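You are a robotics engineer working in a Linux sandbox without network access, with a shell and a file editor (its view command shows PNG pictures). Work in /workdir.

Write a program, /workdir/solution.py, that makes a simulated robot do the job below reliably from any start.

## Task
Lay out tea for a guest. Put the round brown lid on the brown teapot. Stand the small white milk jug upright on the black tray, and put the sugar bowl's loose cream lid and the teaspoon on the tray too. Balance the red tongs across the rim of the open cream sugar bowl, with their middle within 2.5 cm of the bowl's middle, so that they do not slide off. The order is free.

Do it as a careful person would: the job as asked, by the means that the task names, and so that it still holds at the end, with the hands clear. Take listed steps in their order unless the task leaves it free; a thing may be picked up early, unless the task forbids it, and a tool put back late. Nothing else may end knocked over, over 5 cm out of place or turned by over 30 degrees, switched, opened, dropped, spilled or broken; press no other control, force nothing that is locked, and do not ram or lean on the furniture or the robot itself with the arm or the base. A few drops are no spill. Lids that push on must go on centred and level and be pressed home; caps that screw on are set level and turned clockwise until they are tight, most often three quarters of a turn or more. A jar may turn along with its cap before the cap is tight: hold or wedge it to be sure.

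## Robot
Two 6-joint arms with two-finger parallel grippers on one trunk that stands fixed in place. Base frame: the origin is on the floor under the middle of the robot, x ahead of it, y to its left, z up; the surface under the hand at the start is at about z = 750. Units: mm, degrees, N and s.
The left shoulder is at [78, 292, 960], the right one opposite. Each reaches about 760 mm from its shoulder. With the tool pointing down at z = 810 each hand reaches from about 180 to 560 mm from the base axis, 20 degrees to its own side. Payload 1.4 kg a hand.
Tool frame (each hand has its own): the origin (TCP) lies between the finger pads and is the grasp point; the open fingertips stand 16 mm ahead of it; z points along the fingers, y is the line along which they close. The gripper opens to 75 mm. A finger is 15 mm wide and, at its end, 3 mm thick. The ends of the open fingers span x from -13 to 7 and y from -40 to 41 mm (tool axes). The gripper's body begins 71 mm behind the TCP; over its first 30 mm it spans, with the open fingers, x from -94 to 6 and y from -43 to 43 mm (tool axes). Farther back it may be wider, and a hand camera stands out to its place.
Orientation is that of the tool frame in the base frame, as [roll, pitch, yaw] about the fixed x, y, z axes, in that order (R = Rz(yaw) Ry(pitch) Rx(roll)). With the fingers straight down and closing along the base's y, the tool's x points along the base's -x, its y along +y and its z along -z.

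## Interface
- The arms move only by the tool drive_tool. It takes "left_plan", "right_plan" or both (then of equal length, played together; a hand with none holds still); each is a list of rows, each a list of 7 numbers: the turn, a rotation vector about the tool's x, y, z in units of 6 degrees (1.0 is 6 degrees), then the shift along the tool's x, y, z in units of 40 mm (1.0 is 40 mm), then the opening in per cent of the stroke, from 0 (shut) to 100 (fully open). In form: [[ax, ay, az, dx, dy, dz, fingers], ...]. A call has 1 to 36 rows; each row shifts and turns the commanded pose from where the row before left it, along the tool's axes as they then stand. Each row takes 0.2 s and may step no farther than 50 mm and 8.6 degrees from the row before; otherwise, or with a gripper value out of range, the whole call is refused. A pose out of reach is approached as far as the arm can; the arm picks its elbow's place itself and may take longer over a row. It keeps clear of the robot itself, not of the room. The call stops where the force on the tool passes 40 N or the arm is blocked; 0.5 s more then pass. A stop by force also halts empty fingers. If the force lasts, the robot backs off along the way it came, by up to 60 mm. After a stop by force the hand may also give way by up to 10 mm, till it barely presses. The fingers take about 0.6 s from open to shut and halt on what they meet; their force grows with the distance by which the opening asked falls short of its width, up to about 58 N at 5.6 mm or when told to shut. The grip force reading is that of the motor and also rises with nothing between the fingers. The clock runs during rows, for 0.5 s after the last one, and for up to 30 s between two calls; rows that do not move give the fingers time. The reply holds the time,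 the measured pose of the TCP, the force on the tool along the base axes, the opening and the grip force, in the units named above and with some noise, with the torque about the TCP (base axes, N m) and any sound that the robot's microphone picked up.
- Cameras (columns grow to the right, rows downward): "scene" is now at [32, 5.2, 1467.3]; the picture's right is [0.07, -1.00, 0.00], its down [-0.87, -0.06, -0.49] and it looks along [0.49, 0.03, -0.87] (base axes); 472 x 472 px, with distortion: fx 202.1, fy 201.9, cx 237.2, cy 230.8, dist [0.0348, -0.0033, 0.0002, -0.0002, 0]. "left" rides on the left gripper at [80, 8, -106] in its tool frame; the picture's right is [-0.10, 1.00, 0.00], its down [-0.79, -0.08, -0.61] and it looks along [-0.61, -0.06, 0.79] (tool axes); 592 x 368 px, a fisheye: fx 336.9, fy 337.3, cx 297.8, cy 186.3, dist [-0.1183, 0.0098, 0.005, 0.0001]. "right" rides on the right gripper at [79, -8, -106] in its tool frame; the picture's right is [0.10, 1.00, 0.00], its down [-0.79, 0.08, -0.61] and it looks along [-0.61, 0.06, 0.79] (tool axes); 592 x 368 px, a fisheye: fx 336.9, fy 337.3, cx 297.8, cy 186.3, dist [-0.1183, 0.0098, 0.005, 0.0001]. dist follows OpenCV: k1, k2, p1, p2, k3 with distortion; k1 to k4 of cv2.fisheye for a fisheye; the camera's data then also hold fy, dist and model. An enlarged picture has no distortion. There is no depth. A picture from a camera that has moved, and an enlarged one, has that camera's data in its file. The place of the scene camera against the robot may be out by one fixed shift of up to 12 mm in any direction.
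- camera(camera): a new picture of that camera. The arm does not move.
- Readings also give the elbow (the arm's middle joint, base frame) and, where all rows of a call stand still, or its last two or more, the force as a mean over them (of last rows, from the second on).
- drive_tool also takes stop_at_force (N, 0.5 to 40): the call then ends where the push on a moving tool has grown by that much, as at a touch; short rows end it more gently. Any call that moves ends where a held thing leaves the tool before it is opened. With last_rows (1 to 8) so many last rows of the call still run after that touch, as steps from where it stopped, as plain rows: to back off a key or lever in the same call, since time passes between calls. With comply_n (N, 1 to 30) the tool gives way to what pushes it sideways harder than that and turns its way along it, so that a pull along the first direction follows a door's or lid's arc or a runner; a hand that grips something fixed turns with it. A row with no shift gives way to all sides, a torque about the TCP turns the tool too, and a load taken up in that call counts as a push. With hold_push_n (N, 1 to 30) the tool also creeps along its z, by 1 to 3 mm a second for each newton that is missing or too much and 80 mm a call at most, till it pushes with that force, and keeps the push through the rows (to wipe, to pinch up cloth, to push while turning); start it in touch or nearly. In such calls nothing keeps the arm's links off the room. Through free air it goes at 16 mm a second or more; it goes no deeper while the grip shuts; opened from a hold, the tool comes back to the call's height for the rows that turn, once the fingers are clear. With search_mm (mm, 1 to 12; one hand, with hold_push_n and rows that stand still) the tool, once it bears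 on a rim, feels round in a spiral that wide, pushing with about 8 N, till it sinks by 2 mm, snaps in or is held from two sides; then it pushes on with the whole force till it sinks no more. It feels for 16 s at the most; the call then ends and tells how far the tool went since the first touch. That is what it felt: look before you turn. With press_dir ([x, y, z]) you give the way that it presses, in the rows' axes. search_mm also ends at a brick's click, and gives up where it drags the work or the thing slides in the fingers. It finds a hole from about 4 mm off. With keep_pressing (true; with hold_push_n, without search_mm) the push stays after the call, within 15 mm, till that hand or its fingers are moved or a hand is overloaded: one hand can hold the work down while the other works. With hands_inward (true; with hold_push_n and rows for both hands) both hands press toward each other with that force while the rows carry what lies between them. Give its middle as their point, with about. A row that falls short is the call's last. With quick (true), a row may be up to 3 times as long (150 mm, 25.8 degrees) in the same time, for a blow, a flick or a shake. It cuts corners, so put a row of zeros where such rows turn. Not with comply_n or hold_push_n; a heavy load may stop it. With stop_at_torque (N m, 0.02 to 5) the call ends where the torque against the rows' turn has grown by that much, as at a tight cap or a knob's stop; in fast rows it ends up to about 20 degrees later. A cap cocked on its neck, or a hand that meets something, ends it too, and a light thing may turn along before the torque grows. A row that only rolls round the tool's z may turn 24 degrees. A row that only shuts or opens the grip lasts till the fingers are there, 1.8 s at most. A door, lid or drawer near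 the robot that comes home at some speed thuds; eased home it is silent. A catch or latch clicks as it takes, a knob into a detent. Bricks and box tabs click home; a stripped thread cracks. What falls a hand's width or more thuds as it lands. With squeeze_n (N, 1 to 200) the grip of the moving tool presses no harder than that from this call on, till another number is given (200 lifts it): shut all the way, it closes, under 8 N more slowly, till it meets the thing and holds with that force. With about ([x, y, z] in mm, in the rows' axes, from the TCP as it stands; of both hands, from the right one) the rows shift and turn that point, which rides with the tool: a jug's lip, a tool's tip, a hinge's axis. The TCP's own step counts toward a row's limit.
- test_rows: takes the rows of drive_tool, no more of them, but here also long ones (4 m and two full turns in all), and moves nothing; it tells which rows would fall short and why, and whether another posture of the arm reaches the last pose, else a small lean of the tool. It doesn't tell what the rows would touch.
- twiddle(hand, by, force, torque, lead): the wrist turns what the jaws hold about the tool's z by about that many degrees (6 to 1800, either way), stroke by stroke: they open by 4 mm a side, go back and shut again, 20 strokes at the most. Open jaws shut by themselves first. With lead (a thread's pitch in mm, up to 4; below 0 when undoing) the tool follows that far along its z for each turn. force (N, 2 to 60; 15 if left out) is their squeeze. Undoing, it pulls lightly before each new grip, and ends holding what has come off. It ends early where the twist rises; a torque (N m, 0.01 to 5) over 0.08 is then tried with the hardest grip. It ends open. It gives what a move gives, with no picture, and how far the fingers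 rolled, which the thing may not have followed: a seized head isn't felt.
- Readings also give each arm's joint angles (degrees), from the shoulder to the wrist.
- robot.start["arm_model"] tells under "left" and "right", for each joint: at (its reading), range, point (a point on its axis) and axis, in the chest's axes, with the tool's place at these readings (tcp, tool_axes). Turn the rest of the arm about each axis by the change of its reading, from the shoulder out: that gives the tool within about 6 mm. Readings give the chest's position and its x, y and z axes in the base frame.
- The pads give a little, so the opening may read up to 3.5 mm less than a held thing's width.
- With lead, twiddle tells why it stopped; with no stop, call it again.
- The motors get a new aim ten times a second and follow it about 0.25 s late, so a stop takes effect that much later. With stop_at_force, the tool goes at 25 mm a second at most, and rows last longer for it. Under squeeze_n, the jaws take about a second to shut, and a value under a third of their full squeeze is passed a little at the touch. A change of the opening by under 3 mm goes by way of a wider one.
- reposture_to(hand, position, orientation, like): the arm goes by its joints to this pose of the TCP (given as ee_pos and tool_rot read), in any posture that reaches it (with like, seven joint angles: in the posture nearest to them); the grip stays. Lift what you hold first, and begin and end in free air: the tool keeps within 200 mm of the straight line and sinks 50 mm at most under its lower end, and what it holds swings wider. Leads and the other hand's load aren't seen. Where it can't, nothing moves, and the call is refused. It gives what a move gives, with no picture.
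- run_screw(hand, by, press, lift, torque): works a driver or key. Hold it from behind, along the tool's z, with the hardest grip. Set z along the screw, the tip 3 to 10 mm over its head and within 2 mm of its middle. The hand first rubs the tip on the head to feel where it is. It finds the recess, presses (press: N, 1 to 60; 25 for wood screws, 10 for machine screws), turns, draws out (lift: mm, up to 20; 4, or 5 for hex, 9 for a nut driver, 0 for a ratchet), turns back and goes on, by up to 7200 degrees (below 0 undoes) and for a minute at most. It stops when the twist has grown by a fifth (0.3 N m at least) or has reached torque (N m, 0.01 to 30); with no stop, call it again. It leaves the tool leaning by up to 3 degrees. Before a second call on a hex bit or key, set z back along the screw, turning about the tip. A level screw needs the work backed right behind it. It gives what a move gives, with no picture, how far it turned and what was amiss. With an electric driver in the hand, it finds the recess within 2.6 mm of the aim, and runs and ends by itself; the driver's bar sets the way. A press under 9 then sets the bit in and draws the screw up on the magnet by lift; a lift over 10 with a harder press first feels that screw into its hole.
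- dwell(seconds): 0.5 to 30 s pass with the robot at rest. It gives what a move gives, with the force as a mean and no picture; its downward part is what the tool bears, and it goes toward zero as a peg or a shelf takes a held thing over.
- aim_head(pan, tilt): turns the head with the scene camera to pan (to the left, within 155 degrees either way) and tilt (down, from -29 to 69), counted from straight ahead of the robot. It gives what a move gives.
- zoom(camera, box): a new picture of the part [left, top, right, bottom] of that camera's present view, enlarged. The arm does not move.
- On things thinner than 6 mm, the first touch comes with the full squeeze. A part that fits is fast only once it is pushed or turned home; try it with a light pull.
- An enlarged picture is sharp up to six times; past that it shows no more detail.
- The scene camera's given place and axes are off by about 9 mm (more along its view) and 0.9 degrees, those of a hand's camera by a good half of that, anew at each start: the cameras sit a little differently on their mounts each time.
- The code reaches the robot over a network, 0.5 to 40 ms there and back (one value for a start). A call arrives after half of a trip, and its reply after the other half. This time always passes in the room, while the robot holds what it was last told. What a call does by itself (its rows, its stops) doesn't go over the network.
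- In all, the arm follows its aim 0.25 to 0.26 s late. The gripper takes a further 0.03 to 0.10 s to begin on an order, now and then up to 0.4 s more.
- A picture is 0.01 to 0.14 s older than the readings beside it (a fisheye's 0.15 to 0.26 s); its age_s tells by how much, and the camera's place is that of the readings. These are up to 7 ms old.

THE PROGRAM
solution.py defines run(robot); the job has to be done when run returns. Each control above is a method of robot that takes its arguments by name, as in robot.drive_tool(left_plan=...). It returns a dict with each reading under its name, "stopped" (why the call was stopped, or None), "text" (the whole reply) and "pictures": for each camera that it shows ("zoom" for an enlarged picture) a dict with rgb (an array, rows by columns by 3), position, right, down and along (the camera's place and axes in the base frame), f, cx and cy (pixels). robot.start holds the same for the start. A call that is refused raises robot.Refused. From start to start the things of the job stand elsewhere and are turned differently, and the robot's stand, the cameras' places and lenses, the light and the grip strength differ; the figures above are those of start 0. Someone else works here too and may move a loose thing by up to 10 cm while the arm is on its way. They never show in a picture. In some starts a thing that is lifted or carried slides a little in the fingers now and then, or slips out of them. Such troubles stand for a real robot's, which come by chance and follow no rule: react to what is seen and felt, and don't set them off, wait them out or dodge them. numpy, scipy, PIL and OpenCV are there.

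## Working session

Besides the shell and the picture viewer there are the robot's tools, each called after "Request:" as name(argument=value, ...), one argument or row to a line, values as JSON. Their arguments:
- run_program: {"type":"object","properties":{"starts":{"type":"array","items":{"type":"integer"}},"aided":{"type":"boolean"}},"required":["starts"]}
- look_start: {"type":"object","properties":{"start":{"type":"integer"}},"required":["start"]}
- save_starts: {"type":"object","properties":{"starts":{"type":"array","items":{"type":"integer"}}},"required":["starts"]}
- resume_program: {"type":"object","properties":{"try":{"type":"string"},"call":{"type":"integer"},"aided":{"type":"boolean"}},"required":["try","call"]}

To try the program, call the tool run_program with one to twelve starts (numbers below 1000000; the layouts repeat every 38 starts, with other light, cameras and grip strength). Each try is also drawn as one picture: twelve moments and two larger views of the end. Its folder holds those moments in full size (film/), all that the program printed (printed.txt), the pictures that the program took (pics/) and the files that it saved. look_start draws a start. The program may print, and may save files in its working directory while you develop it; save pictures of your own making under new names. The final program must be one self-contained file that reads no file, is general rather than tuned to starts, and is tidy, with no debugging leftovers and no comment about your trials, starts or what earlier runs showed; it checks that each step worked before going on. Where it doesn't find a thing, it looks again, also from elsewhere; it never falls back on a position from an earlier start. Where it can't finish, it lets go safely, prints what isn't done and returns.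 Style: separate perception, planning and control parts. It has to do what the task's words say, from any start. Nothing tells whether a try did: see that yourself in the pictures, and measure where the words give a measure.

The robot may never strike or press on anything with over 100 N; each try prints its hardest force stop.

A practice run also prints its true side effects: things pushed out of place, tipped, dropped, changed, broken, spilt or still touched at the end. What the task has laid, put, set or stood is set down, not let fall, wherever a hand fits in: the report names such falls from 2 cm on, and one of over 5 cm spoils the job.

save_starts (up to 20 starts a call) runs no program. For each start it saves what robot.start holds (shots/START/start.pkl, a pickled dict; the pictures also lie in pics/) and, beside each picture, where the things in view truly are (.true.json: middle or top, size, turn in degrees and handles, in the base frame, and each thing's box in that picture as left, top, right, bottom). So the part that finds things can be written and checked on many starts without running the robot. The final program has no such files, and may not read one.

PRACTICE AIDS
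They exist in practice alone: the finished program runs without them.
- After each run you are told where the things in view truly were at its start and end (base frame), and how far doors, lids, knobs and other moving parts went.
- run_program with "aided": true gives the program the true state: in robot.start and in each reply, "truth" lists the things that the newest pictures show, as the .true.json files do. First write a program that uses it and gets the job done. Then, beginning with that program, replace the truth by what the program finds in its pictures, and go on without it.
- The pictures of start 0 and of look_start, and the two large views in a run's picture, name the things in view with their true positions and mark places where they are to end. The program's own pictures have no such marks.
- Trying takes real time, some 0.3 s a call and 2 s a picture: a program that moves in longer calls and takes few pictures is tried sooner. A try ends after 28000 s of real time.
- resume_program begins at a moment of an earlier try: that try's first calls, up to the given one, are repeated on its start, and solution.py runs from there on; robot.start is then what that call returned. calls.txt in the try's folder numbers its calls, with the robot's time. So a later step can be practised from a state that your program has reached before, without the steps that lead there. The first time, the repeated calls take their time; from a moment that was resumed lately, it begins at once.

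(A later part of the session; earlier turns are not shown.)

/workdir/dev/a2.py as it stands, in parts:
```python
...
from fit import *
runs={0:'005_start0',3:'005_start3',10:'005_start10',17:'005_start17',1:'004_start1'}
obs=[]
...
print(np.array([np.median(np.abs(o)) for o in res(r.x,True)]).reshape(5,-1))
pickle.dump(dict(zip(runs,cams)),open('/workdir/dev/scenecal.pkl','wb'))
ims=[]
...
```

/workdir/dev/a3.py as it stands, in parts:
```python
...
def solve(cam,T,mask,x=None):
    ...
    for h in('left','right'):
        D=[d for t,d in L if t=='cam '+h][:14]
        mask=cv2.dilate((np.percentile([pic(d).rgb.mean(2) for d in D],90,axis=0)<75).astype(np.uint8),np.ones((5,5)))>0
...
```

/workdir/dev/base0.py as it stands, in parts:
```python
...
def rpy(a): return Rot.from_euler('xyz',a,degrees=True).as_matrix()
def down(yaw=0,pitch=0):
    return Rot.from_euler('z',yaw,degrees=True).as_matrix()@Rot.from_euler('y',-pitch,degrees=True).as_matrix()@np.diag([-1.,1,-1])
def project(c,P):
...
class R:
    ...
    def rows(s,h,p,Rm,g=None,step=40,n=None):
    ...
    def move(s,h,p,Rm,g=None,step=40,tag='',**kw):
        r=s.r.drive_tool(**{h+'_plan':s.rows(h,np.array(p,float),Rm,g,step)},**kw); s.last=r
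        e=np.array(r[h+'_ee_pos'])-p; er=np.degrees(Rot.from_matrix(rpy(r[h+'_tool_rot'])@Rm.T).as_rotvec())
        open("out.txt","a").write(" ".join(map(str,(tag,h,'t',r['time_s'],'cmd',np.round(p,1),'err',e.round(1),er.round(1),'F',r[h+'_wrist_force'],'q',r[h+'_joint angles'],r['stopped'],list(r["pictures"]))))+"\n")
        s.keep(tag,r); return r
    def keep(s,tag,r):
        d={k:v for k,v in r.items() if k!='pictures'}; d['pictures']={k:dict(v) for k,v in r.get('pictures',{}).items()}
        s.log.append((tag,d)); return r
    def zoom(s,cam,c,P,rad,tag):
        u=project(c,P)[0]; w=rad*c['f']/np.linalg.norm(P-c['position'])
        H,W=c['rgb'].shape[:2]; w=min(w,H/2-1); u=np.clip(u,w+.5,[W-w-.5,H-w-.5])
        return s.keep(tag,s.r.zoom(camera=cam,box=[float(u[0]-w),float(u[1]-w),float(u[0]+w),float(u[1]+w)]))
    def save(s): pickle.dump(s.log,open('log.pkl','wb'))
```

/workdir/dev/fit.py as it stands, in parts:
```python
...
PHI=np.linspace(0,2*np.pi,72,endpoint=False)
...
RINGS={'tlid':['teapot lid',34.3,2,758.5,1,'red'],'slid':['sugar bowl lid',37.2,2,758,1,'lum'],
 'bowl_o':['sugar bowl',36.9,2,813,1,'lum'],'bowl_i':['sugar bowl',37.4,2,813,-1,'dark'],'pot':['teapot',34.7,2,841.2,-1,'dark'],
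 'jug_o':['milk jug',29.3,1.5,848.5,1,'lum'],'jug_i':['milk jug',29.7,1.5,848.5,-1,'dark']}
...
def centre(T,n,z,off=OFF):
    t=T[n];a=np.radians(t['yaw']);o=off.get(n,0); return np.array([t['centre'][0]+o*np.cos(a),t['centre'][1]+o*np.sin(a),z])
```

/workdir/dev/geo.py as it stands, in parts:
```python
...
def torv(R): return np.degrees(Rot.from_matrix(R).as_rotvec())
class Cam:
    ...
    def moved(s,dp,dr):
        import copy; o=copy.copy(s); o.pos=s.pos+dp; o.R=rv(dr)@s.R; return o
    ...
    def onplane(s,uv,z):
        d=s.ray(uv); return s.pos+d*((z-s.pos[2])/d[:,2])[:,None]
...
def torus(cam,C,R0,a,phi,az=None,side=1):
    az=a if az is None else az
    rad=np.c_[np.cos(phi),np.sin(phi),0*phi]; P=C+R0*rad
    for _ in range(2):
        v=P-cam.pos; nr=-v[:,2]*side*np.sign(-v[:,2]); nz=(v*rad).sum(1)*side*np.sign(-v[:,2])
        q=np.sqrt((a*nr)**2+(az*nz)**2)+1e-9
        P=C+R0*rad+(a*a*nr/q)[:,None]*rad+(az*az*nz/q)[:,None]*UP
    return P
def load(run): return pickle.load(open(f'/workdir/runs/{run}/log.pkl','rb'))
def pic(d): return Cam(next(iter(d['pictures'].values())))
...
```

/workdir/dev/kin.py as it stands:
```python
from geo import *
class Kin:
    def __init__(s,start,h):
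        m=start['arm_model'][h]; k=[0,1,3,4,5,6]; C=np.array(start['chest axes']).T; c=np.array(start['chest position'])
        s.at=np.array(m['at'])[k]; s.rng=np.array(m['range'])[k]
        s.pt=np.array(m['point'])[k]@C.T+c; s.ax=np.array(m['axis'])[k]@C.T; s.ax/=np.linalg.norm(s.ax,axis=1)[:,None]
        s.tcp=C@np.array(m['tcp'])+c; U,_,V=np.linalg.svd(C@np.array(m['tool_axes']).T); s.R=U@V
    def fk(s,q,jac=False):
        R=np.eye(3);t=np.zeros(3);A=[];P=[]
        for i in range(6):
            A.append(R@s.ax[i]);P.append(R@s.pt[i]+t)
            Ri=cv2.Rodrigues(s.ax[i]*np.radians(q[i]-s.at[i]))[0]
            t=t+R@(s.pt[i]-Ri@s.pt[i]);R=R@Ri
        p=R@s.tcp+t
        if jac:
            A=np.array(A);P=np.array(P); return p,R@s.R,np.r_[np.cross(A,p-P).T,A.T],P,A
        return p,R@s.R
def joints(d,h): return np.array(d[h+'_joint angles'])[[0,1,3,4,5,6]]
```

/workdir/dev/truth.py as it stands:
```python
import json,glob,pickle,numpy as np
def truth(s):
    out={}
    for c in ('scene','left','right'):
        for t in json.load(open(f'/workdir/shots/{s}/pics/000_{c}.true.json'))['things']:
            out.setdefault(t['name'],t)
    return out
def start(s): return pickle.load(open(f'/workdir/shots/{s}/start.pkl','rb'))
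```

```bash
cd /workdir; python3 - <<'EOF'
s=open('dev/a3.py').read()
s=s.replace("D=[d for t,d in L if t=='cam '+h][:14]","D=[{**L[i-1][1],**d} for i,(t,d) in enumerate(L) if t=='cam '+h][:14]")
open('dev/a3.py','w').write(s)
EOF
time python3 dev/a3.py
```

```text
0 left [ 0. 20. 87. 73. 90.  0.] tcp [-1.   2.6  6.5] rot [ 1.7 -0.8 -0.6] tool [ 1.   2.6 -6.5] [-1.7 -0.9  0.6] m0.29 sd1.6 4
0 left [ 6. 38. 65. 77. 90.  6.] tcp [0.1 2.4 7.9] rot [ 2.  -0.8 -0.6] tool [-0.2  2.4 -7.9] [-2.  -0.8  0.6] m0.29 sd1.1 4
0 left [ 6. 38. 70. 71. 90.  6.] tcp [0.1 2.7 8. ] rot [ 2.  -0.7 -0.6] tool [-0.2  2.7 -8. ] [-2.  -0.7  0.7] m0.26 sd1.0 3
0 left [ 10.  38.  67.  76.  90. -29.] tcp [3.2 1.7 6.9] rot [ 1.6 -0.6 -0.7] tool [-1.4  3.3 -6.9] [-1.6  0.5  0.7] m0.40 sd0.8 4
0 left [ 3. 36. 70. 75. 90. 43.] tcp [-1.6  0.5  6.4] rot [ 2.1 -0.1 -0.9] tool [ 1.   1.4 -6.4] [-1.5 -1.4  0.9] m0.23 sd0.5 5
0 left [ 6. 38. 65. 77. 90.  7.] tcp [-0.3  2.6  8.1] rot [ 2.1 -0.8 -0.5] tool [ 0.2  2.5 -8.1] [-2.1 -0.8  0.5] m0.31 sd1.3 4
0 left [21. 46. 51. 83. 90.  2.] tcp [1.6 0.5 5.2] rot [ 2.  -1.3 -0.6] tool [-1.3  1.  -5.1] [-2.4 -0.5  0.7] m0.25 sd1.4 5
0 left [26. 23. 89. 68. 90.  6.] tcp [2.5 2.  5.7] rot [ 1.9 -1.3 -0.6] tool [-1.6  2.7 -5.7] [-2.2 -0.6  0.6] m0.30 sd1.2 5
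0 left [11. 46. 47. 67. 90.  1.] tcp [-2.7 -0.4  6.9] rot [ 2.1 -0.4 -0.1] tool [ 0.1 -0.9 -7.3] [-2.  -0.1  0.9] m0.16 sd1.1 4
0 left [22. 43. 58. 48. 91.  2.] tcp [-2.1  3.7  6.2] rot [ 1.8 -0.4 -0. ] tool [-0.4  2.8 -7. ] [-1.6  0.2  0.9] m0.18 sd1.2 3
0 left [ 7. 40. 64. 77. 90.  6.] tcp [0.  1.5 7.7] rot [ 2.1 -0.7 -0.8] tool [ 0.   1.5 -7.7] [-2.1 -0.7  0.8] m0.28 sd1.1 3
0 right [32. 34. 66. 79. 90.  2.] tcp [  3.5 -14.2   1.6] rot [-1.   4.8  0.7] tool [  3.9 -14.1  -1.8] [-1.5  4.7 -0.7] m0.29 sd1.8 3
0 right [36. 49. 44. 80. 90.  1.] tcp [  3.3 -17.8  -2.6] rot [-1.7  4.3  0.8] tool [  7.6 -16.5   1.5] [-1.2  4.5 -0.6] m0.25 sd0.9 4
0 right [33. 46. 50. 81. 90. 37.] tcp [  0.2 -11.8   1. ] rot [-2.   4.   0.9] tool [ -1.2 -11.7  -1.3] [ 2.3  3.8 -0.8] m0.24 sd2.0 4
0 right [ 39.  46.  50.  81.  90. -35.] tcp [  5.  -17.6  -0.8] rot [-2.4  4.9  0.5] tool [15.7 -9.5  0.4] [-4.1  3.6 -0.5] m0.23 sd1.2 4
0 right [35. 50. 36. 73. 90. -0.] tcp [ -3.5 -17.9  -8.4] rot [-2.1  4.9  1.5] tool [ 15.4 -12.5   3.2] [-1.6  5.2 -0.9] m0.29 sd0.8 4
0 right [31. 45. 51. 49. 90.  1.] tcp [ -2.5 -14.4 -14.5] rot [-2.   5.   1.8] tool [ 16.  -11.2   6.6] [-1.6  5.3 -1. ] m0.25 sd0.5 5
0 right [29. 39. 70. 22. 89. -0.] tcp [ -0.6 -12.7 -20.4] rot [-2.2  5.   1.8] tool [ 19.8 -10.8   8.2] [-1.7  5.4 -0.8] m0.31 sd0.7 5
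0 right [36. 49. 43. 80. 90.  1.] tcp [  3.3 -17.8  -2.2] rot [-1.7  4.3  0.8] tool [  7.7 -16.5   1.1] [-1.2  4.5 -0.6] m0.29 sd0.9 4
3 left [ 0. 20. 88. 72. 90.  0.] tcp [9.3 0.3 1.9] rot [ 1.5 -2.   1.9] tool [-9.3  0.2 -1.9] [-1.5 -2.1 -1.9] m0.22 sd1.6 4
3 left [ 6. 38. 66. 76. 90.  6.] tcp [10.4 -0.9  3. ] rot [ 1.5 -1.8  1.9] tool [-10.4  -0.9  -2.9] [-1.5 -1.8 -1.9] m0.23 sd0.9 4
3 left [ 6. 38. 70. 71. 90.  6.] tcp [10.4 -0.8  2.8] rot [ 1.5 -1.7  1.9] tool [-10.5  -0.8  -2.7] [-1.5 -1.8 -1.9] m0.28 sd0.8 4
3 left [ 10.  38.  67.  76.  90. -29.] tcp [ 8.6 -5.8  0.2] rot [ 1.  -1.8  1.8] tool [-10.3   1.   -0.4] [-1.8 -0.8 -1.8] m0.36 sd1.2 4
3 left [ 3. 36. 70. 75. 90. 42.] tcp [8.9 4.2 3.3] rot [ 1.9 -1.4  1.5] tool [-9.5 -2.4 -3.4] [-0.6 -2.3 -1.6] m0.24 sd1.2 3
3 left [ 6. 38. 64. 77. 90.  7.] tcp [10.3 -0.4  3.1] rot [ 1.6 -1.7  1.9] tool [-10.3  -0.4  -3.1] [-1.6 -1.7 -1.9] m0.25 sd0.9 4
3 left [21. 46. 52. 82. 90.  1.] tcp [ 8.2 -7.9  0.6] rot [ 1.6 -2.2  2. ] tool [-10.4  -4.7  -0.6] [-2.3 -1.5 -2. ] m0.20 sd1.3 3
3 left [12. 46. 47. 67. 91.  2.] tcp [ 7.7 -6.1  5.8] rot [ 0.6 -1.4  2.3] tool [-10.1  -4.7  -2.5] [-1.6 -1.3 -1.9] m0.23 sd1.4 4
3 left [ 7. 40. 63. 78. 90.  6.] tcp [10.6 -2.1  2. ] rot [ 1.7 -1.8  1.7] tool [-10.6  -2.   -2.1] [-1.7 -1.8 -1.7] m0.22 sd0.8 4
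3 right [32. 34. 66. 79. 90.  2.] tcp [-0.9 -0.4 -3.9] rot [ 2.1  1.3 -2.9] tool [1.  0.1 3.9] [-2.5  0.   3. ] m0.25 sd2.6 3
3 right [36. 50. 42. 88. 90.  1.] tcp [-4.   1.2 -5.3] rot [ 1.8  0.9 -3.5] tool [2.6 3.2 5.3] [-2.  -0.3  3.6] m0.20 sd3.4 3
3 right [32. 46. 51. 84. 90. 37.] tcp [ 0.8 -1.  -4.5] rot [ 2.2  1.  -2.5] tool [-1.  -0.9  4.5] [-2.1  1.1  2.5] m0.31 sd1.7 4
3 right [ 39.  46.  50.  84.  90. -35.] tcp [-3.7 -3.2 -6.7] rot [ 1.7  1.3 -2.9] tool [4.  2.7 6.8] [-1.8 -1.3  2.9] m0.27 sd1.6 4
3 right [35. 52. 34. 74. 90. -0.] tcp [-2.7 -1.4 -3.8] rot [ 2.2  1.9 -1.4] tool [4.2 0.4 2.5] [-2.2  0.2  2.3] m0.24 sd1.5 4
3 right [32. 45. 52. 48. 91.  1.] tcp [-1.8 -1.9 -4.7] rot [ 2.5  2.  -0.5] tool [ 4.7 -0.7  2.5] [-2.3  0.5  2.2] m0.25 sd1.2 5
3 right [29. 39. 71. 21. 89. -0.] tcp [ -5.7   6.8 -10.5] rot [ 2.7  1.2 -0.4] tool [9.  8.6 5.7] [-1.6 -0.3  2.5] m0.28 sd3.2 3
3 right [36. 48. 44. 86. 90.  1.] tcp [-4.5  0.8 -5.7] rot [ 1.8  0.9 -3.6] tool [3.4 3.2 5.7] [-1.9 -0.3  3.6] m0.18 sd3.4 3
10 left [-0. 20. 87. 73. 90.  0.] tcp [-2.6 -4.3 -0.7] rot [-0.2 -1.5 -2.6] tool [ 2.7 -4.3  0.7] [ 0.2 -1.5  2.6] m0.25 sd1.0 5
10 left [ 6. 38. 65. 77. 90.  6.] tcp [-2.8 -5.2  2.4] rot [ 0.3 -1.2 -2.5] tool [ 2.8 -5.2 -2.4] [-0.3 -1.2  2.5] m0.18 sd3.2 3
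10 left [ 6. 38. 70. 71. 90.  6.] tcp [-2.8 -5.2  1.8] rot [ 0.2 -1.2 -2.5] tool [ 2.7 -5.2 -1.8] [-0.2 -1.2  2.6] m0.17 sd2.4 3
10 left [ 10.  38.  67.  76.  90. -29.] tcp [-4.  -3.3 -1.1] rot [ 0.1 -1.3 -2.5] tool [ 0.9 -5.1  1.2] [-0.9 -0.9  2.5] m0.32 sd1.2 4
10 left [ 3. 36. 69. 75. 90. 42.] tcp [-0.5 -5.1 -1.5] rot [-0.3 -2.  -3.1] tool [ 3.6 -3.6  1.5] [ 1.5 -1.4  3.1] m0.21 sd2.2 3
10 left [ 6. 38. 65. 77. 90.  7.] tcp [-2.6 -4.8  2.1] rot [ 0.3 -1.2 -2.4] tool [ 2.6 -4.8 -2.1] [-0.3 -1.2  2.4] m0.22 sd3.1 3
10 left [21. 46. 52. 82. 90.  1.] tcp [-4.4 -4.4 -2.4] rot [-0.3 -1.6 -3. ] tool [ 2.7 -5.6  2.4] [-0.2 -1.6  3. ] m0.23 sd2.3 3
10 left [26. 23. 89. 68. 90.  6.] tcp [-3.3 -5.3 -2.4] rot [-0.2 -1.3 -2.6] tool [ 1.3 -6.1  2.5] [-0.3 -1.2  2.6] m0.19 sd1.4 4
10 left [12. 46. 45. 68. 91.  2.] tcp [-3.4 -7.7  1.1] rot [ 1.1 -1.2 -2.5] tool [ 1.6 -8.1 -1.7] [-0.3 -0.9  2.8] m0.19 sd1.0 4
10 left [ 7. 39. 64. 77. 90.  6.] tcp [-3.1 -6.2  1.3] rot [ 0.3 -1.2 -2.7] tool [ 3.  -6.3 -1.3] [-0.3 -1.2  2.7] m0.15 sd3.1 3
10 right [32. 34. 67. 79. 90.  2.] tcp [ 2.1 -0.8 -1.8] rot [-0.2 -1.3  5.5] tool [-1.4 -1.7  1.8] [ 0.8 -1.1 -5.5] m0.28 sd1.7 4
10 right [36. 50. 42. 87. 90.  1.] tcp [ 2.3  0.1 -1.6] rot [-0.3 -1.2  5.5] tool [-1.9 -1.3  1.6] [ 0.8 -0.8 -5.5] m0.24 sd1.4 4
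10 right [33. 48. 48. 85. 90. 37.] tcp [-0.2 -0.5 -2.5] rot [-0.3 -1.   6. ] tool [ 0.1 -0.5  2.5] [ 0.3 -1.1 -5.9] m0.22 sd1.3 5
10 right [ 39.  48.  48.  85.  90. -35.] tcp [ 4.7  2.3 -2.2] rot [-0.2 -0.3  5.6] tool [-3.5 -3.9  2.1] [ 0.4  0.2 -5.6] m0.25 sd1.5 4
10 right [35. 54. 30. 76. 90. -0.] tcp [-1.6  1.3 -1.3] rot [-1.9 -2.   5.3] tool [0.9 2.  1.1] [ 0.7 -0.5 -5.9] m0.23 sd1.5 4
10 right [32. 46. 50. 50. 90.  0.] tcp [-5.2  1.6 -0.4] rot [-3.3 -2.7  4.5] tool [ 3.2  4.  -1.7] [ 0.9 -0.6 -6.1] m0.25 sd3.9 3
10 right [36. 50. 42. 87. 90.  1.] tcp [ 2.7 -0.2 -2. ] rot [-0.3 -1.2  5.6] tool [-2.1 -1.7  2. ] [ 0.8 -0.8 -5.6] m0.25 sd1.3 4
17 left [-0. 20. 88. 72. 90.  0.] tcp [-1.1 -5.2  5.9] rot [ 0.3  1.  -5.5] tool [ 1.1 -5.2 -5.9] [-0.3  1.   5.5] m0.25 sd1.8 4
17 left [ 6. 38. 65. 77. 90.  6.] tcp [-1.1 -3.1  8.1] rot [ 0.8  1.2 -5.5] tool [ 1.  -3.2 -8.1] [-0.7  1.2  5.5] m0.29 sd1.1 4
17 left [ 6. 38. 70. 71. 90.  6.] tcp [-1.1 -3.6  8.4] rot [ 0.8  1.2 -5.6] tool [ 1.  -3.6 -8.4] [-0.7  1.3  5.6] m0.31 sd0.9 4
17 left [ 10.  38.  67.  76.  90. -29.] tcp [-0.5 -2.1  6.6] rot [ 0.1  1.6 -5.4] tool [-0.8 -2.  -6.6] [0.8 1.3 5.4] m0.28 sd1.2 4
17 left [ 3. 36. 69. 75. 90. 43.] tcp [-0.3 -5.7  5.8] rot [ 0.8  1.4 -5.9] tool [ 3.9 -4.1 -5.9] [-1.5  0.5  5.9] m0.21 sd0.8 4
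17 left [ 6. 38. 65. 77. 90.  7.] tcp [-1.4 -3.5  8. ] rot [ 0.8  1.1 -5.5] tool [ 1.4 -3.5 -8. ] [-0.8  1.1  5.5] m0.28 sd1.0 4
17 left [21. 45. 52. 82. 90.  2.] tcp [-0.7 -0.1  7.2] rot [ 0.9  1.1 -5.7] tool [ 0.5 -0.3 -7.2] [-0.4  1.4  5.7] m0.33 sd1.1 4
17 left [26. 23. 89. 69. 90.  6.] tcp [0.3 0.  6. ] rot [ 1.2  1.  -5.5] tool [-0.2  0.1 -6. ] [-0.8  1.4  5.5] m0.21 sd1.1 4
17 left [12. 46. 47. 67. 91.  2.] tcp [-6.1 -4.8  2.5] rot [ 2.7  1.3 -5.3] tool [ 3.9 -5.8 -4.2] [-0.4  1.7  5.8] m0.28 sd1.8 4
17 left [ 6. 41. 61. 44. 93.  4.] tcp [-7.3 -8.5  0. ] rot [ 3.8  2.3 -4.4] tool [ 5.9 -8.6 -4.1] [-0.7  2.3  5.7] m0.25 sd1.4 3
17 left [22. 43. 58. 48. 92.  2.] tcp [-4.7  0.  -0.1] rot [ 3.9  0.8 -4.7] tool [ 3.9 -1.5 -2.2] [-0.6  2.   5.8] m0.22 sd1.6 3
17 left [ 7. 39. 64. 77. 90.  6.] tcp [-1.3 -5.   7.2] rot [ 0.8  1.2 -5.8] tool [ 1.4 -5.  -7.2] [-0.9  1.2  5.8] m0.27 sd1.0 4
17 right [36. 50. 42. 87. 90.  1.] tcp [ 5.4 -7.3 -0.5] rot [ 0.2  0.4 -2.6] tool [-0.3 -9.1  0.5] [-0.3  0.2  2.6] m0.20 sd2.5 3
17 right [33. 47. 48. 85. 90. 37.] tcp [ 2.7 -7.3 -0.5] rot [-0.6  0.7 -2.3] tool [-3.2 -7.1  0.5] [0.6 0.7 2.3] m0.29 sd1.1 5
17 right [ 39.  48.  48.  85.  90. -35.] tcp [ 4.3 -2.8 -1.3] rot [ 0.1  0.3 -2.5] tool [ 1.5 -4.9  1.3] [-0.3 -0.   2.5] m0.20 sd1.9 4
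17 right [36. 54. 30. 76. 90. -0.] tcp [ 1.5 -5.2 -0.4] rot [ 0.2  0.9 -2. ] tool [ 1.8 -5.1 -0.3] [0.1 0.6 2.1] m0.23 sd1.1 5
17 right [32. 47. 49. 50. 90.  0.] tcp [ 1.7 -6.9 -1.4] rot [ 0.7  1.4 -1.3] tool [ 2.6 -6.8 -0. ] [-0.3  0.8  1.9] m0.29 sd1.2 5
17 right [29. 40. 68. 22. 89. -1.] tcp [-0.5 -1.6 -8.2] rot [ 1.5  1.2 -1.7] tool [ 7.  -1.2  4.4] [0.  0.3 2.5] m0.28 sd3.2 3
17 right [36. 49. 43. 87. 90.  0.] tcp [ 5.  -6.7 -0.9] rot [ 0.1  0.3 -2.6] tool [-0.2 -8.3  0.9] [-0.2  0.2  2.6] m0.18 sd2.4 3
real	0m28.549s
user	0m28.354s
sys	0m0.295s
```

```bash
cd /workdir; cat > dev/a4.py <<'EOF'
import sys,os; sys.path.insert(0,'/workdir/dev')
from fit import *
from a3 import solve
if not os.path.exists('/workdir/dev/handobs.pkl'):
  out={}
  for s in (0,3,10,17):
    L=load(f'005_start{s}');T=truth(s)
    for h in('left','right'):
        D=[{**L[i-1][1],**d} for i,(t,d) in enumerate(L) if t=='cam '+h][:14]
        mask=cv2.dilate((np.percentile([pic(d).rgb.mean(2) for d in D],90,axis=0)<75).astype(np.uint8),np.ones((5,5)))>0
        out[s,h]=[]
        for d in D:
            cam=pic(d); r=solve(cam,T,mask)
            if r is None: continue
            x,med,sd,n,O=r
            if n>=2 and med<.4 and np.abs(x[3:]).max()<7:
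                cam.F={}; out[s,h].append((cam,joints(d,h),np.array(d[h+'_ee_pos']),rpy(d[h+'_tool_rot']),O,x))
  pickle.dump(out,open('/workdir/dev/handobs.pkl','wb'))
out=pickle.load(open('/workdir/dev/handobs.pkl','rb'))
def truecam(K,cam,q,p,R,x,sag):
    _,_,J,P,A=K.fk(q,True)
    # rough gravity torques
    m=[(2,(P[1]+P[2])/2,1.3),(3,(P[2]+P[3])/2,1.),(4,P[4],.5),(6,(P[5]*2+p-44*R[:,0])/3,1.)]
    tau=np.array([sum(np.cross(c-P[j],[0,0,-9.81e-3*w])@A[j] for i,c,w in m if i>j) for j in range(6)])
    dq=np.radians(x[:6]+tau*sag)
    dp=J[:3]@dq; dr=np.degrees(J[3:]@dq)
    R2=rv(dr)@R; pos=p+dp+R2@(R.T@(cam.pos-p)+x[6:9]); Rc=R2@rv(x[9:12])@R.T
    return cam.moved(pos-cam.pos,torv(Rc)),tau
for usesag in (0,1):
 for (s,h),V in out.items():
    K=Kin(start(s),h);T=truth(s)
    def f(x,full=False):
        o=[]
        for cam,q,p,R,O,_ in V:
            c,tau=truecam(K,cam,q,p,R,x,np.r_[0,x[12:15],x[14],0]*usesag); oo=[]
            for k,e,n,ok in O:
                nm,R0,a,z,side,ft=RINGS[k]; C=centre(T,nm,z)
                oo.append(((c.project(torus(c,C,R0,a,PHI,side=side))-e)*n).sum(1)[ok][::3])
            o.append(np.concatenate(oo))
        if full: return o
        return np.r_[np.concatenate(o),x/np.array([2,2,2,3,3,5,4,4,4,.5,.5,.5,.3,.3,1])]
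    r=least_squares(f,np.zeros(15),max_nfev=4); r=least_squares(f,r.x,loss='cauchy',f_scale=.7,max_nfev=15)
    print(s,h,r.x[:6],r.x[6:9],r.x[9:12],r.x[12:],'med',np.array([np.median(np.abs(o)) for o in f(r.x,True)]).round(1))
EOF
time python3 dev/a4.py
```

```text
0 left [ 0.55  0.45 -0.1  -0.32  1.35 -0.32] [  0.85   1.92 -10.11] [-0.43 -0.2  -0.02] [0. 0. 0.] med [0.6 0.6 0.6 0.6 0.6 0.6 0.6 0.6 0.8 1.4 0.6 0.7 1.2 0.6]
0 right [ 0.4   6.97 -7.35  6.21  1.79 10.6 ] [ -6.03 -38.3  -17.52] [ -2.61  -0.19 -11.01] [0. 0. 0.] med [2.6 1.6 0.4 1.2 1.  0.6 0.5 1.7]
3 left [ 0.49 -0.17  0.14 -0.9   1.38  2.38] [-6.12  0.5  -0.15] [ 0.04 -0.67 -0.03] [0. 0. 0.] med [0.5 0.5 0.5 0.6 0.5 0.6 0.9 0.7 0.8 0.5]
3 right [-0.18  0.94  0.3  -0.44 -0.88  2.43] [ 0.87 -6.72 -3.74] [-1.66 -0.29  0.03] [0. 0. 0.] med [0.4 0.7 0.5 0.8 0.7 0.5 0.6 1. ]
10 left [ 0.29 -0.06  0.18 -0.98  0.18 -2.3 ] [ 5.15 -4.93 -0.13] [ 0.22 -0.32  0.07] [0. 0. 0.] med [0.4 0.3 0.3 0.4 0.4 0.6 0.4 0.5 0.9 0.5]
10 right [ 1.14  1.36 -0.24 -1.06  1.35 -4.66] [ 3.23 -3.63 -6.49] [-0.61 -0.67  0.06] [0. 0. 0.] med [0.4 0.4 0.3 1.6 0.8 0.6 0.9 0.4]
17 left [ 0.52  1.86 -0.32 -0.05  0.23 -5.11] [  0.8   -4.69 -18.22] [-0.19 -0.03  0.06] [0. 0. 0.] med [0.8 0.5 0.8 0.5 0.8 0.4 1.8 2.1 0.6 0.7 3.5 0.5]
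17 right [ 0.33  1.13 -0.35  0.4   0.78  2.45] [ -1.69 -10.01  -6.18] [-0.65 -0.48  0.05] [0. 0. 0.] med [0.4 1.3 0.5 0.7 0.5 0.6 0.7 1.2]
0 left [ 0.61  0.25 -1.31  0.32  1.4  -0.29] [ 0.15  2.2  -4.98] [-0.39 -0.1  -0.04] [-0.02  0.14  0.41] med [0.7 0.7 0.4 0.8 0.7 0.6 0.6 0.5 0.5 1.1 0.4 0.3 1.2 0.6]
0 right [-0.08 11.08 -2.44  5.09  1.45 19.94] [-13.01 -53.34 -12.45] [ -2.04  -0.36 -20.84] [-0.38 -0.93  1.92] med [0.7 1.6 0.4 0.9 0.5 0.4 0.5 1.8]
3 left [ 0.5  -2.    6.69 -1.64  1.34  2.38] [-7.38  0.26  1.92] [-0.02 -0.43 -0.03] [ 0.11 -1.12  1.52] med [0.3 0.5 0.6 0.5 0.5 0.5 0.6 0.5 0.7 0.6]
3 right [-0.27 -0.42  3.33 -1.21 -1.01  2.22] [ 0.02 -6.4   0.09] [-1.56 -0.18  0.03] [ 0.04 -0.4   0.86] med [0.4 0.5 0.4 0.8 0.8 0.5 0.6 0.9]
10 left [ 0.26 -1.69  4.99 -1.71  0.17 -2.35] [ 3.26 -5.36  0.24] [ 0.17 -0.    0.05] [ 0.1  -0.76  0.98] med [0.4 0.4 0.3 0.6 0.4 0.6 0.4 0.5 0.7 0.5]
10 right [ 1.13  0.6  -1.05 -0.26  1.13 -4.65] [ 1.54 -3.48  1.13] [-0.35 -0.43  0.02] [0.01 0.03 0.66] med [0.3 0.4 0.3 2.  0.6 0.3 0.5 0.5]
17 left [ 0.65  4.63 -3.75  1.36  0.44 -4.97] [  3.52  -3.39 -17.9 ] [ 0.06 -0.52  0.09] [-0.16  0.3  -0.43] med [0.9 0.6 0.6 0.7 0.6 0.4 1.7 1.8 0.5 0.6 3.6 0.6]
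17 right [ 0.37  1.39 -0.51  0.62  0.87  2.45] [ -1.61 -10.43  -2.18] [-0.75 -0.54  0.03] [-0.05 -0.01  0.4 ] med [0.5 1.3 0.7 0.7 0.5 0.5 0.5 1.1]
real	1m1.854s
user	1m20.874s
sys	0m0.399s
```

```bash
cd /workdir; cat > dev/e4.py <<'EOF'
def run(robot):
    s=R(robot)
    T={t['name']:t for t in robot.start['truth']}
    a=s.rows('left',np.array([220,480,1000.]),down(45),n=12); b=s.rows('right',np.array([220,-480,1000.]),down(-45),n=12)
    s.keep('park',robot.drive_tool(left_plan=a,right_plan=b))
    s.keep('head',robot.aim_head(pan=12,tilt=56))
    r=s.keep('scene',robot.camera(camera='scene')); c=r['pictures']['scene']
    T={t['name']:t for t in r['truth']}
    def see(h,names,rad=70):
        s.keep('dwell',robot.dwell(seconds=0.5))
        r=s.keep('cam '+h,robot.camera(camera=h))
        for n in names: s.zoom(h,r['pictures'][h],np.array(T[n]['centre']),rad,n)
        return r['pictures'][h]
    s.move('left',[380,130,950],down(0,0))
    s.move('right',[330,-250,1000],down(40,30))
    s.move('right',[350,-60,1000],down(75,48))
    c2=see('right',[]); s.zoom('right',c2,np.array([390,130,1020.]),130,'side')
    s.move('left',[380,130,950],down(-70,0))
    c2=see('right',[]); s.zoom('right',c2,np.array([390,130,1020.]),130,'front')
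    s.move('left',[220,480,1000],down(45))
    s.move('right',[300,-120,900],down(40,30))
    s.move('right',[310,-10,800],down(10,42)); see('right',['teaspoon'],85)
    s.move('right',[330,-100,880],down(20,42))
    s.move('right',[410,-70,830],down(0,48)); see('right',['milk jug'],85)
    s.move('right',[330,-100,950],down(20,42))
    s.move('right',[220,-480,1000],down(-45))
    s.move('left',[300,440,900],down(15,30))
    s.move('left',[310,450,800],down(15,42)); see('left',['tongs'],100)
    s.move('left',[330,464,880],down(0,0)); see('left',['tongs'],100)
    s.move('left',[220,480,1000],down(45))
    for n in ('tongs','teaspoon'): s.zoom('scene',c,np.array(T[n]['centre']),120,n)
    s.save()
EOF
cat dev/base0.py dev/e4.py > solution.py; python3 -m py_compile solution.py
```

```text
(no output)
```

Request:
run_program(
  starts=[10],
  aided=true,
)

```text
start 10: the program ran to its end; ended at 41 s after 38 calls; force stops 0; side effects: none; picture: runs/008_start10/film.png
truly, at the start (base frame, mm): teapot lid middle [576.0, 179.0, 770.0], turned 115.0 degrees; teapot middle [577.0, 350.0, 797.0], turned 0.0 degrees; milk jug middle [538.0, -68.0, 800.0], turned 94.0 degrees; tea tray top [332.0, -256.0, 755.0], turned 97.0 degrees; sugar bowl lid middle [535.0, 68.0, 768.0], turned -79.0 degrees; teaspoon middle [404.0, 21.0, 757.0], turned 93.0 degrees; tongs middle [379.0, 464.0, 765.0], turned -90.0 degrees; sugar bowl middle [312.0, 206.0, 782.0], turned 9.0 degrees; leather tray middle [332.0, -256.0, 761.0], turned 97.0 degrees; top desk drawer middle [409.0, 80.0, 613.0], slid to 0.0 (shut 0.0, open 360.0); stoneware cup middle [719.0, 275.0, 785.0], turned 44.0 degrees; stoneware cup middle [719.0, 187.0, 785.0], turned 111.0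 degrees
truly, at the end (base frame, mm): teapot lid middle [576.0, 179.0, 770.0], turned 115.0 degrees; teapot middle [577.0, 350.0, 797.0], turned 0.0 degrees; milk jug middle [538.0, -68.0, 800.0], turned 94.0 degrees; tea tray top [332.0, -256.0, 755.0], turned 97.0 degrees; sugar bowl lid middle [535.0, 68.0, 768.0], turned -79.0 degrees; teaspoon middle [404.0, 21.0, 757.0], turned 93.0 degrees; tongs middle [379.0, 464.0, 765.0], turned -90.0 degrees; sugar bowl middle [312.0, 206.0, 782.0], turned 9.0 degrees; tea bag middle [497.0, -510.0, 760.0]; leather tray middle [332.0, -256.0, 761.0], turned 97.0 degrees; tea bag middle [560.0, -508.0, 760.0]; bamboo dish middle [560.0, -508.0, 757.0], turned -89.0 degrees; tea bag middle [623.0, -506.0, 760.0]; mobile phone middle [563.0, 579.0, 755.0], turned -84.0 degrees
truly, parts that move: top desk drawer slides from 0 (shut) to 360 (open) mm: 0 at the start, 0 to 0 on the way, 0 at the end; kettle lid turns from 0 (shut) to 80 (open) degrees: 0 at the start, 0 to 0 on the way, 0 at the end; kettle switch turns from 0 (shut) to 14 (open) degrees: 0 at the start, 0 to 0 on the way, 0 at the end; kettle lid button slides from 0 (shut) to 3 (open) mm: -0 at the start, -0 to -0 on the way, -0 at the end; middle desk drawer slides from 0 (shut) to 360 (open) mm: 0 at the start, 0 to 0 on the way, 0 at the end; earbud case lid turns from 0 (shut) to 100 (open) degrees: -0 at the start, -0 to -0 on the way, -0 at the end
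```

```bash
cd /workdir; cut -c1-80 runs/008_start10/out.txt; python3 -c "
import sys; sys.path.insert(0,'dev')
from geo import *
L=load('008_start10')
for t,d in L:
    ls=[l for l in d['text'].split('\n') if 'short' in l or 'clear' in l]
    if ls: print(ls)
ims=[(255*(cv2.resize(pic(d).rgb,(592,592),interpolation=cv2.INTER_AREA)/255)**.6).astype(np.uint8) for t,d in L if 'zoom' in d['pictures']]
save('a',ims[:6],3)
"
```

```text
 left t 6.7 cmd [380 130 950] err [0.4 0.4 2.8] [-0.3 -0.2 -0.1] F [-6.7, 3.9, -
 right t 9.8 cmd [ 330 -250 1000] err [ 0.9 -1.2  3.4] [-0.1 -0.4 -0.6] F [0.5, 
 right t 11.6 cmd [ 350  -60 1000] err [-1.4 -4.  -1.1] [-0.6  0.8 -0.7] F [-3.3
 left t 15.4 cmd [380 130 950] err [ 0.8  1.2 -3.4] [0.1 0.5 0.9] F [5.0, -2.7, 
 left t 20.4 cmd [ 220  480 1000] err [-1.1  0.  -1.1] [ 0.2  0.1 -0.4] F [-2.1,
 right t 22.1 cmd [ 300 -120  900] err [1.4 0.8 2.5] [0.1 0.1 0.2] F [4.1, 1.1, 
 right t 23.4 cmd [310 -10 800] err [ -4.4 -35.2  28.4] [-1.9  3.8  8.9] F [0.4,
 right t 25.8 cmd [ 330 -100  880] err [ 12.9 -25.6  24.9] [-2.   3.9  8.7] F [-
 right t 26.9 cmd [410 -70 830] err [  4.2 -17.4  24.5] [-1.6  3.5  9.1] F [-3.7
 right t 29.4 cmd [ 330 -100  950] err [ 17.7 -22.8  25. ] [-1.8  3.5  8.5] F [-
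 right t 32.0 cmd [ 220 -480 1000] err [85.9 12.7 35.8] [-2.2 -2.2 15.7] F [-5.6
 left t 34.0 cmd [300 440 900] err [ 0.2  1.7 -0.2] [-0.1  0.2  0.4] F [-0.9, 2.
 left t 35.1 cmd [310 450 800] err [-0.9 -0.9 32.7] [-0.6  3.5  0.1] F [1.2, -0.
 left t 38.2 cmd [330 464 880] err [ 0.  -1.8 29.7] [-1.   3.2  0.6] F [-1.0, -0
 left t 41.2 cmd [ 220  480 1000] err [19.3 -1.3 15.6] [-1.7  3.7 -5.1] F [2.3, 
["right hand out of reach, approached as far as the arm can: row 4 (row 4: the arm would meet the robot's body; short by 14.0 mm and 3.0 degrees)"]
['right hand out of reach, approached as far as the arm can: row 10 (row 10: joint 4 at its end (1 is at the shoulder); short by 9.0 mm and 2.0 degrees)']
["left hand out of reach, approached as far as the arm can: row 3 (row 3: the arm would meet the robot's body; short by 31.0 mm and 4.0 degrees)"]
['left hand out of reach, approached as far as the arm can: row 7 (row 7: joint 4 at its end (1 is at the shoulder); short by 17.0 mm and 4.0 degrees)']
```

View /workdir/v/a.png

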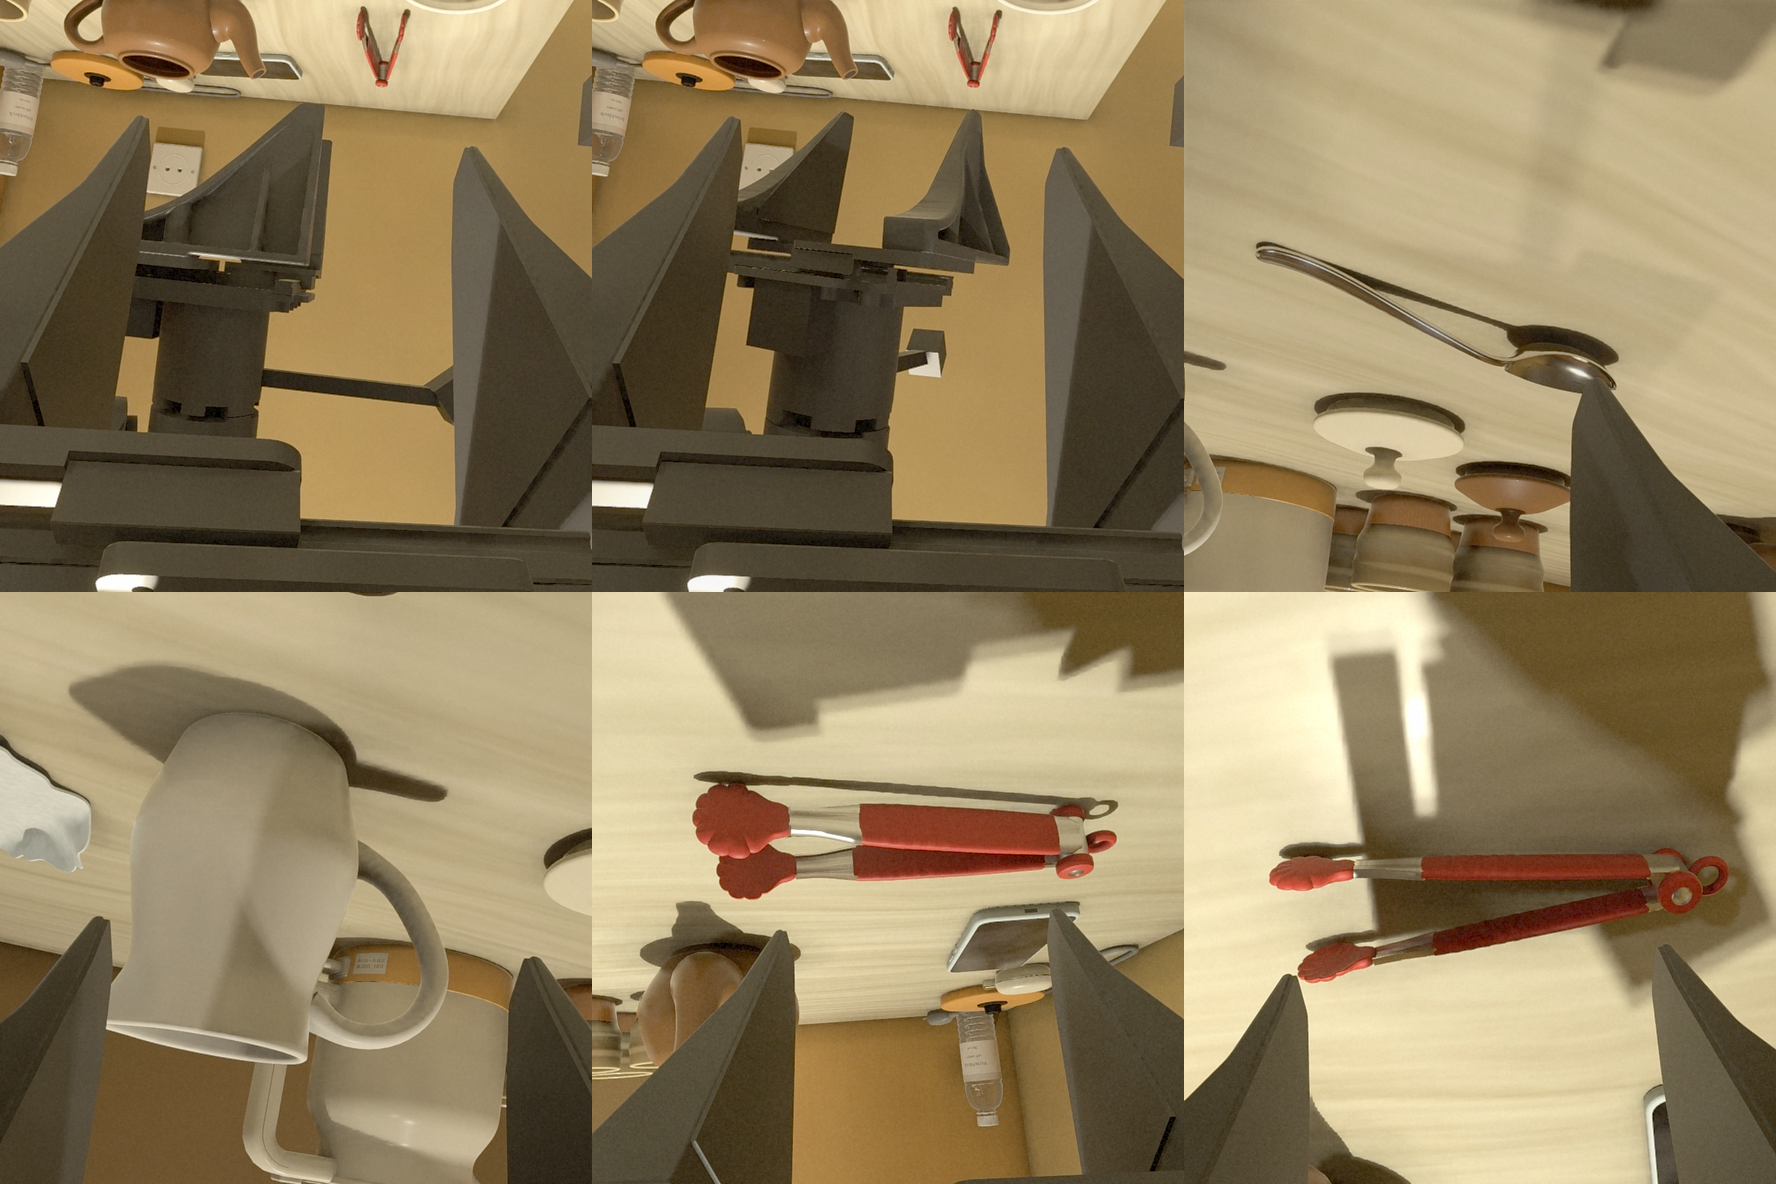

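```bash
cd /workdir; cat > dev/a5.py <<'EOF'
import sys; sys.path.insert(0,'/workdir/dev')
from fit import *
L=load('004_start1'); cal=pickle.load(open('/workdir/dev/scenecal.pkl','rb'))
c=pic([d for t,d in L if t=='scene'][0]).moved(cal[1][:3],cal[1][3:])
for z in (750,800,850,900): print(z,c.onplane([[72,310],[436,369],[12,427],[120,352],[368,402]],z)[:,:2].round().tolist())
L=load('008_start10'); ims=[]
def plane(cam,O,ex,ey,xr,yr,mm=.4):
    X,Y=np.meshgrid(np.arange(*xr,mm),np.arange(yr[1],yr[0],-mm)); uv=cam.project(O+X[...,None]*ex+Y[...,None]*ey).astype(np.float32)
    im=(255*(cv2.remap(cam.rgb,uv[...,0],uv[...,1],cv2.INTER_LINEAR)/255)**.5).astype(np.uint8)
    for x in range(xr[0],xr[1],20): cv2.line(im,(int((x-xr[0])/mm),0),(int((x-xr[0])/mm),9999),(0,200,0) if x else (255,0,0),1); cv2.putText(im,str(x),(int((x-xr[0])/mm)+2,12),0,.35,(255,255,255))
    for y in range(yr[0],yr[1],20): cv2.line(im,(0,int((yr[1]-y)/mm)),(9999,int((yr[1]-y)/mm)),(0,200,0) if y else (255,0,0),1); cv2.putText(im,str(y),(2,int((yr[1]-y)/mm)-2),0,.35,(255,255,255))
    return im
for i,(t,d) in enumerate(L):
    if t=='side':
        r=L[i-2][1]; p=np.array(r['left_ee_pos']);R=rpy(r['left_tool_rot']); cam=pic(d).moved(np.array([0,0,0.]),5.6*np.array([np.cos(1.31)*.74,np.sin(1.31)*.74,-.67])*-1+np.array([0,0,0]))
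        ims.append(plane(cam,p-R[:,1]*40,R[:,0],-R[:,2],(-120,120),(-40,200)))
        ims.append(plane(cam,p,R[:,0],-R[:,2],(-120,120),(-40,200)))
    if t=='milk jug':
        cam=pic(d); C=centre(truth(10),'milk jug',750); v=C-cam.pos; v[2]=0; v/=np.linalg.norm(v)
        cam=cam.moved(np.zeros(3),-5.6*rpy(L[i-2][1]['right_tool_rot'])[:,2])
        ims.append(plane(cam,C,np.cross(UP,v),UP,(-60,100),(-20,140),.3))
save('a',ims,3)
EOF
python3 dev/a5.py
```

```text
750 [[164.0, 527.0], [177.0, -514.0], [-101.0, 507.0], [78.0, 333.0], [73.0, -326.0]]
800 [[155.0, 490.0], [167.0, -478.0], [-91.0, 472.0], [75.0, 309.0], [71.0, -304.0]]
850 [[146.0, 454.0], [158.0, -443.0], [-82.0, 437.0], [72.0, 286.0], [68.0, -281.0]]
900 [[137.0, 417.0], [148.0, -407.0], [-72.0, 401.0], [70.0, 263.0], [66.0, -258.0]]
```

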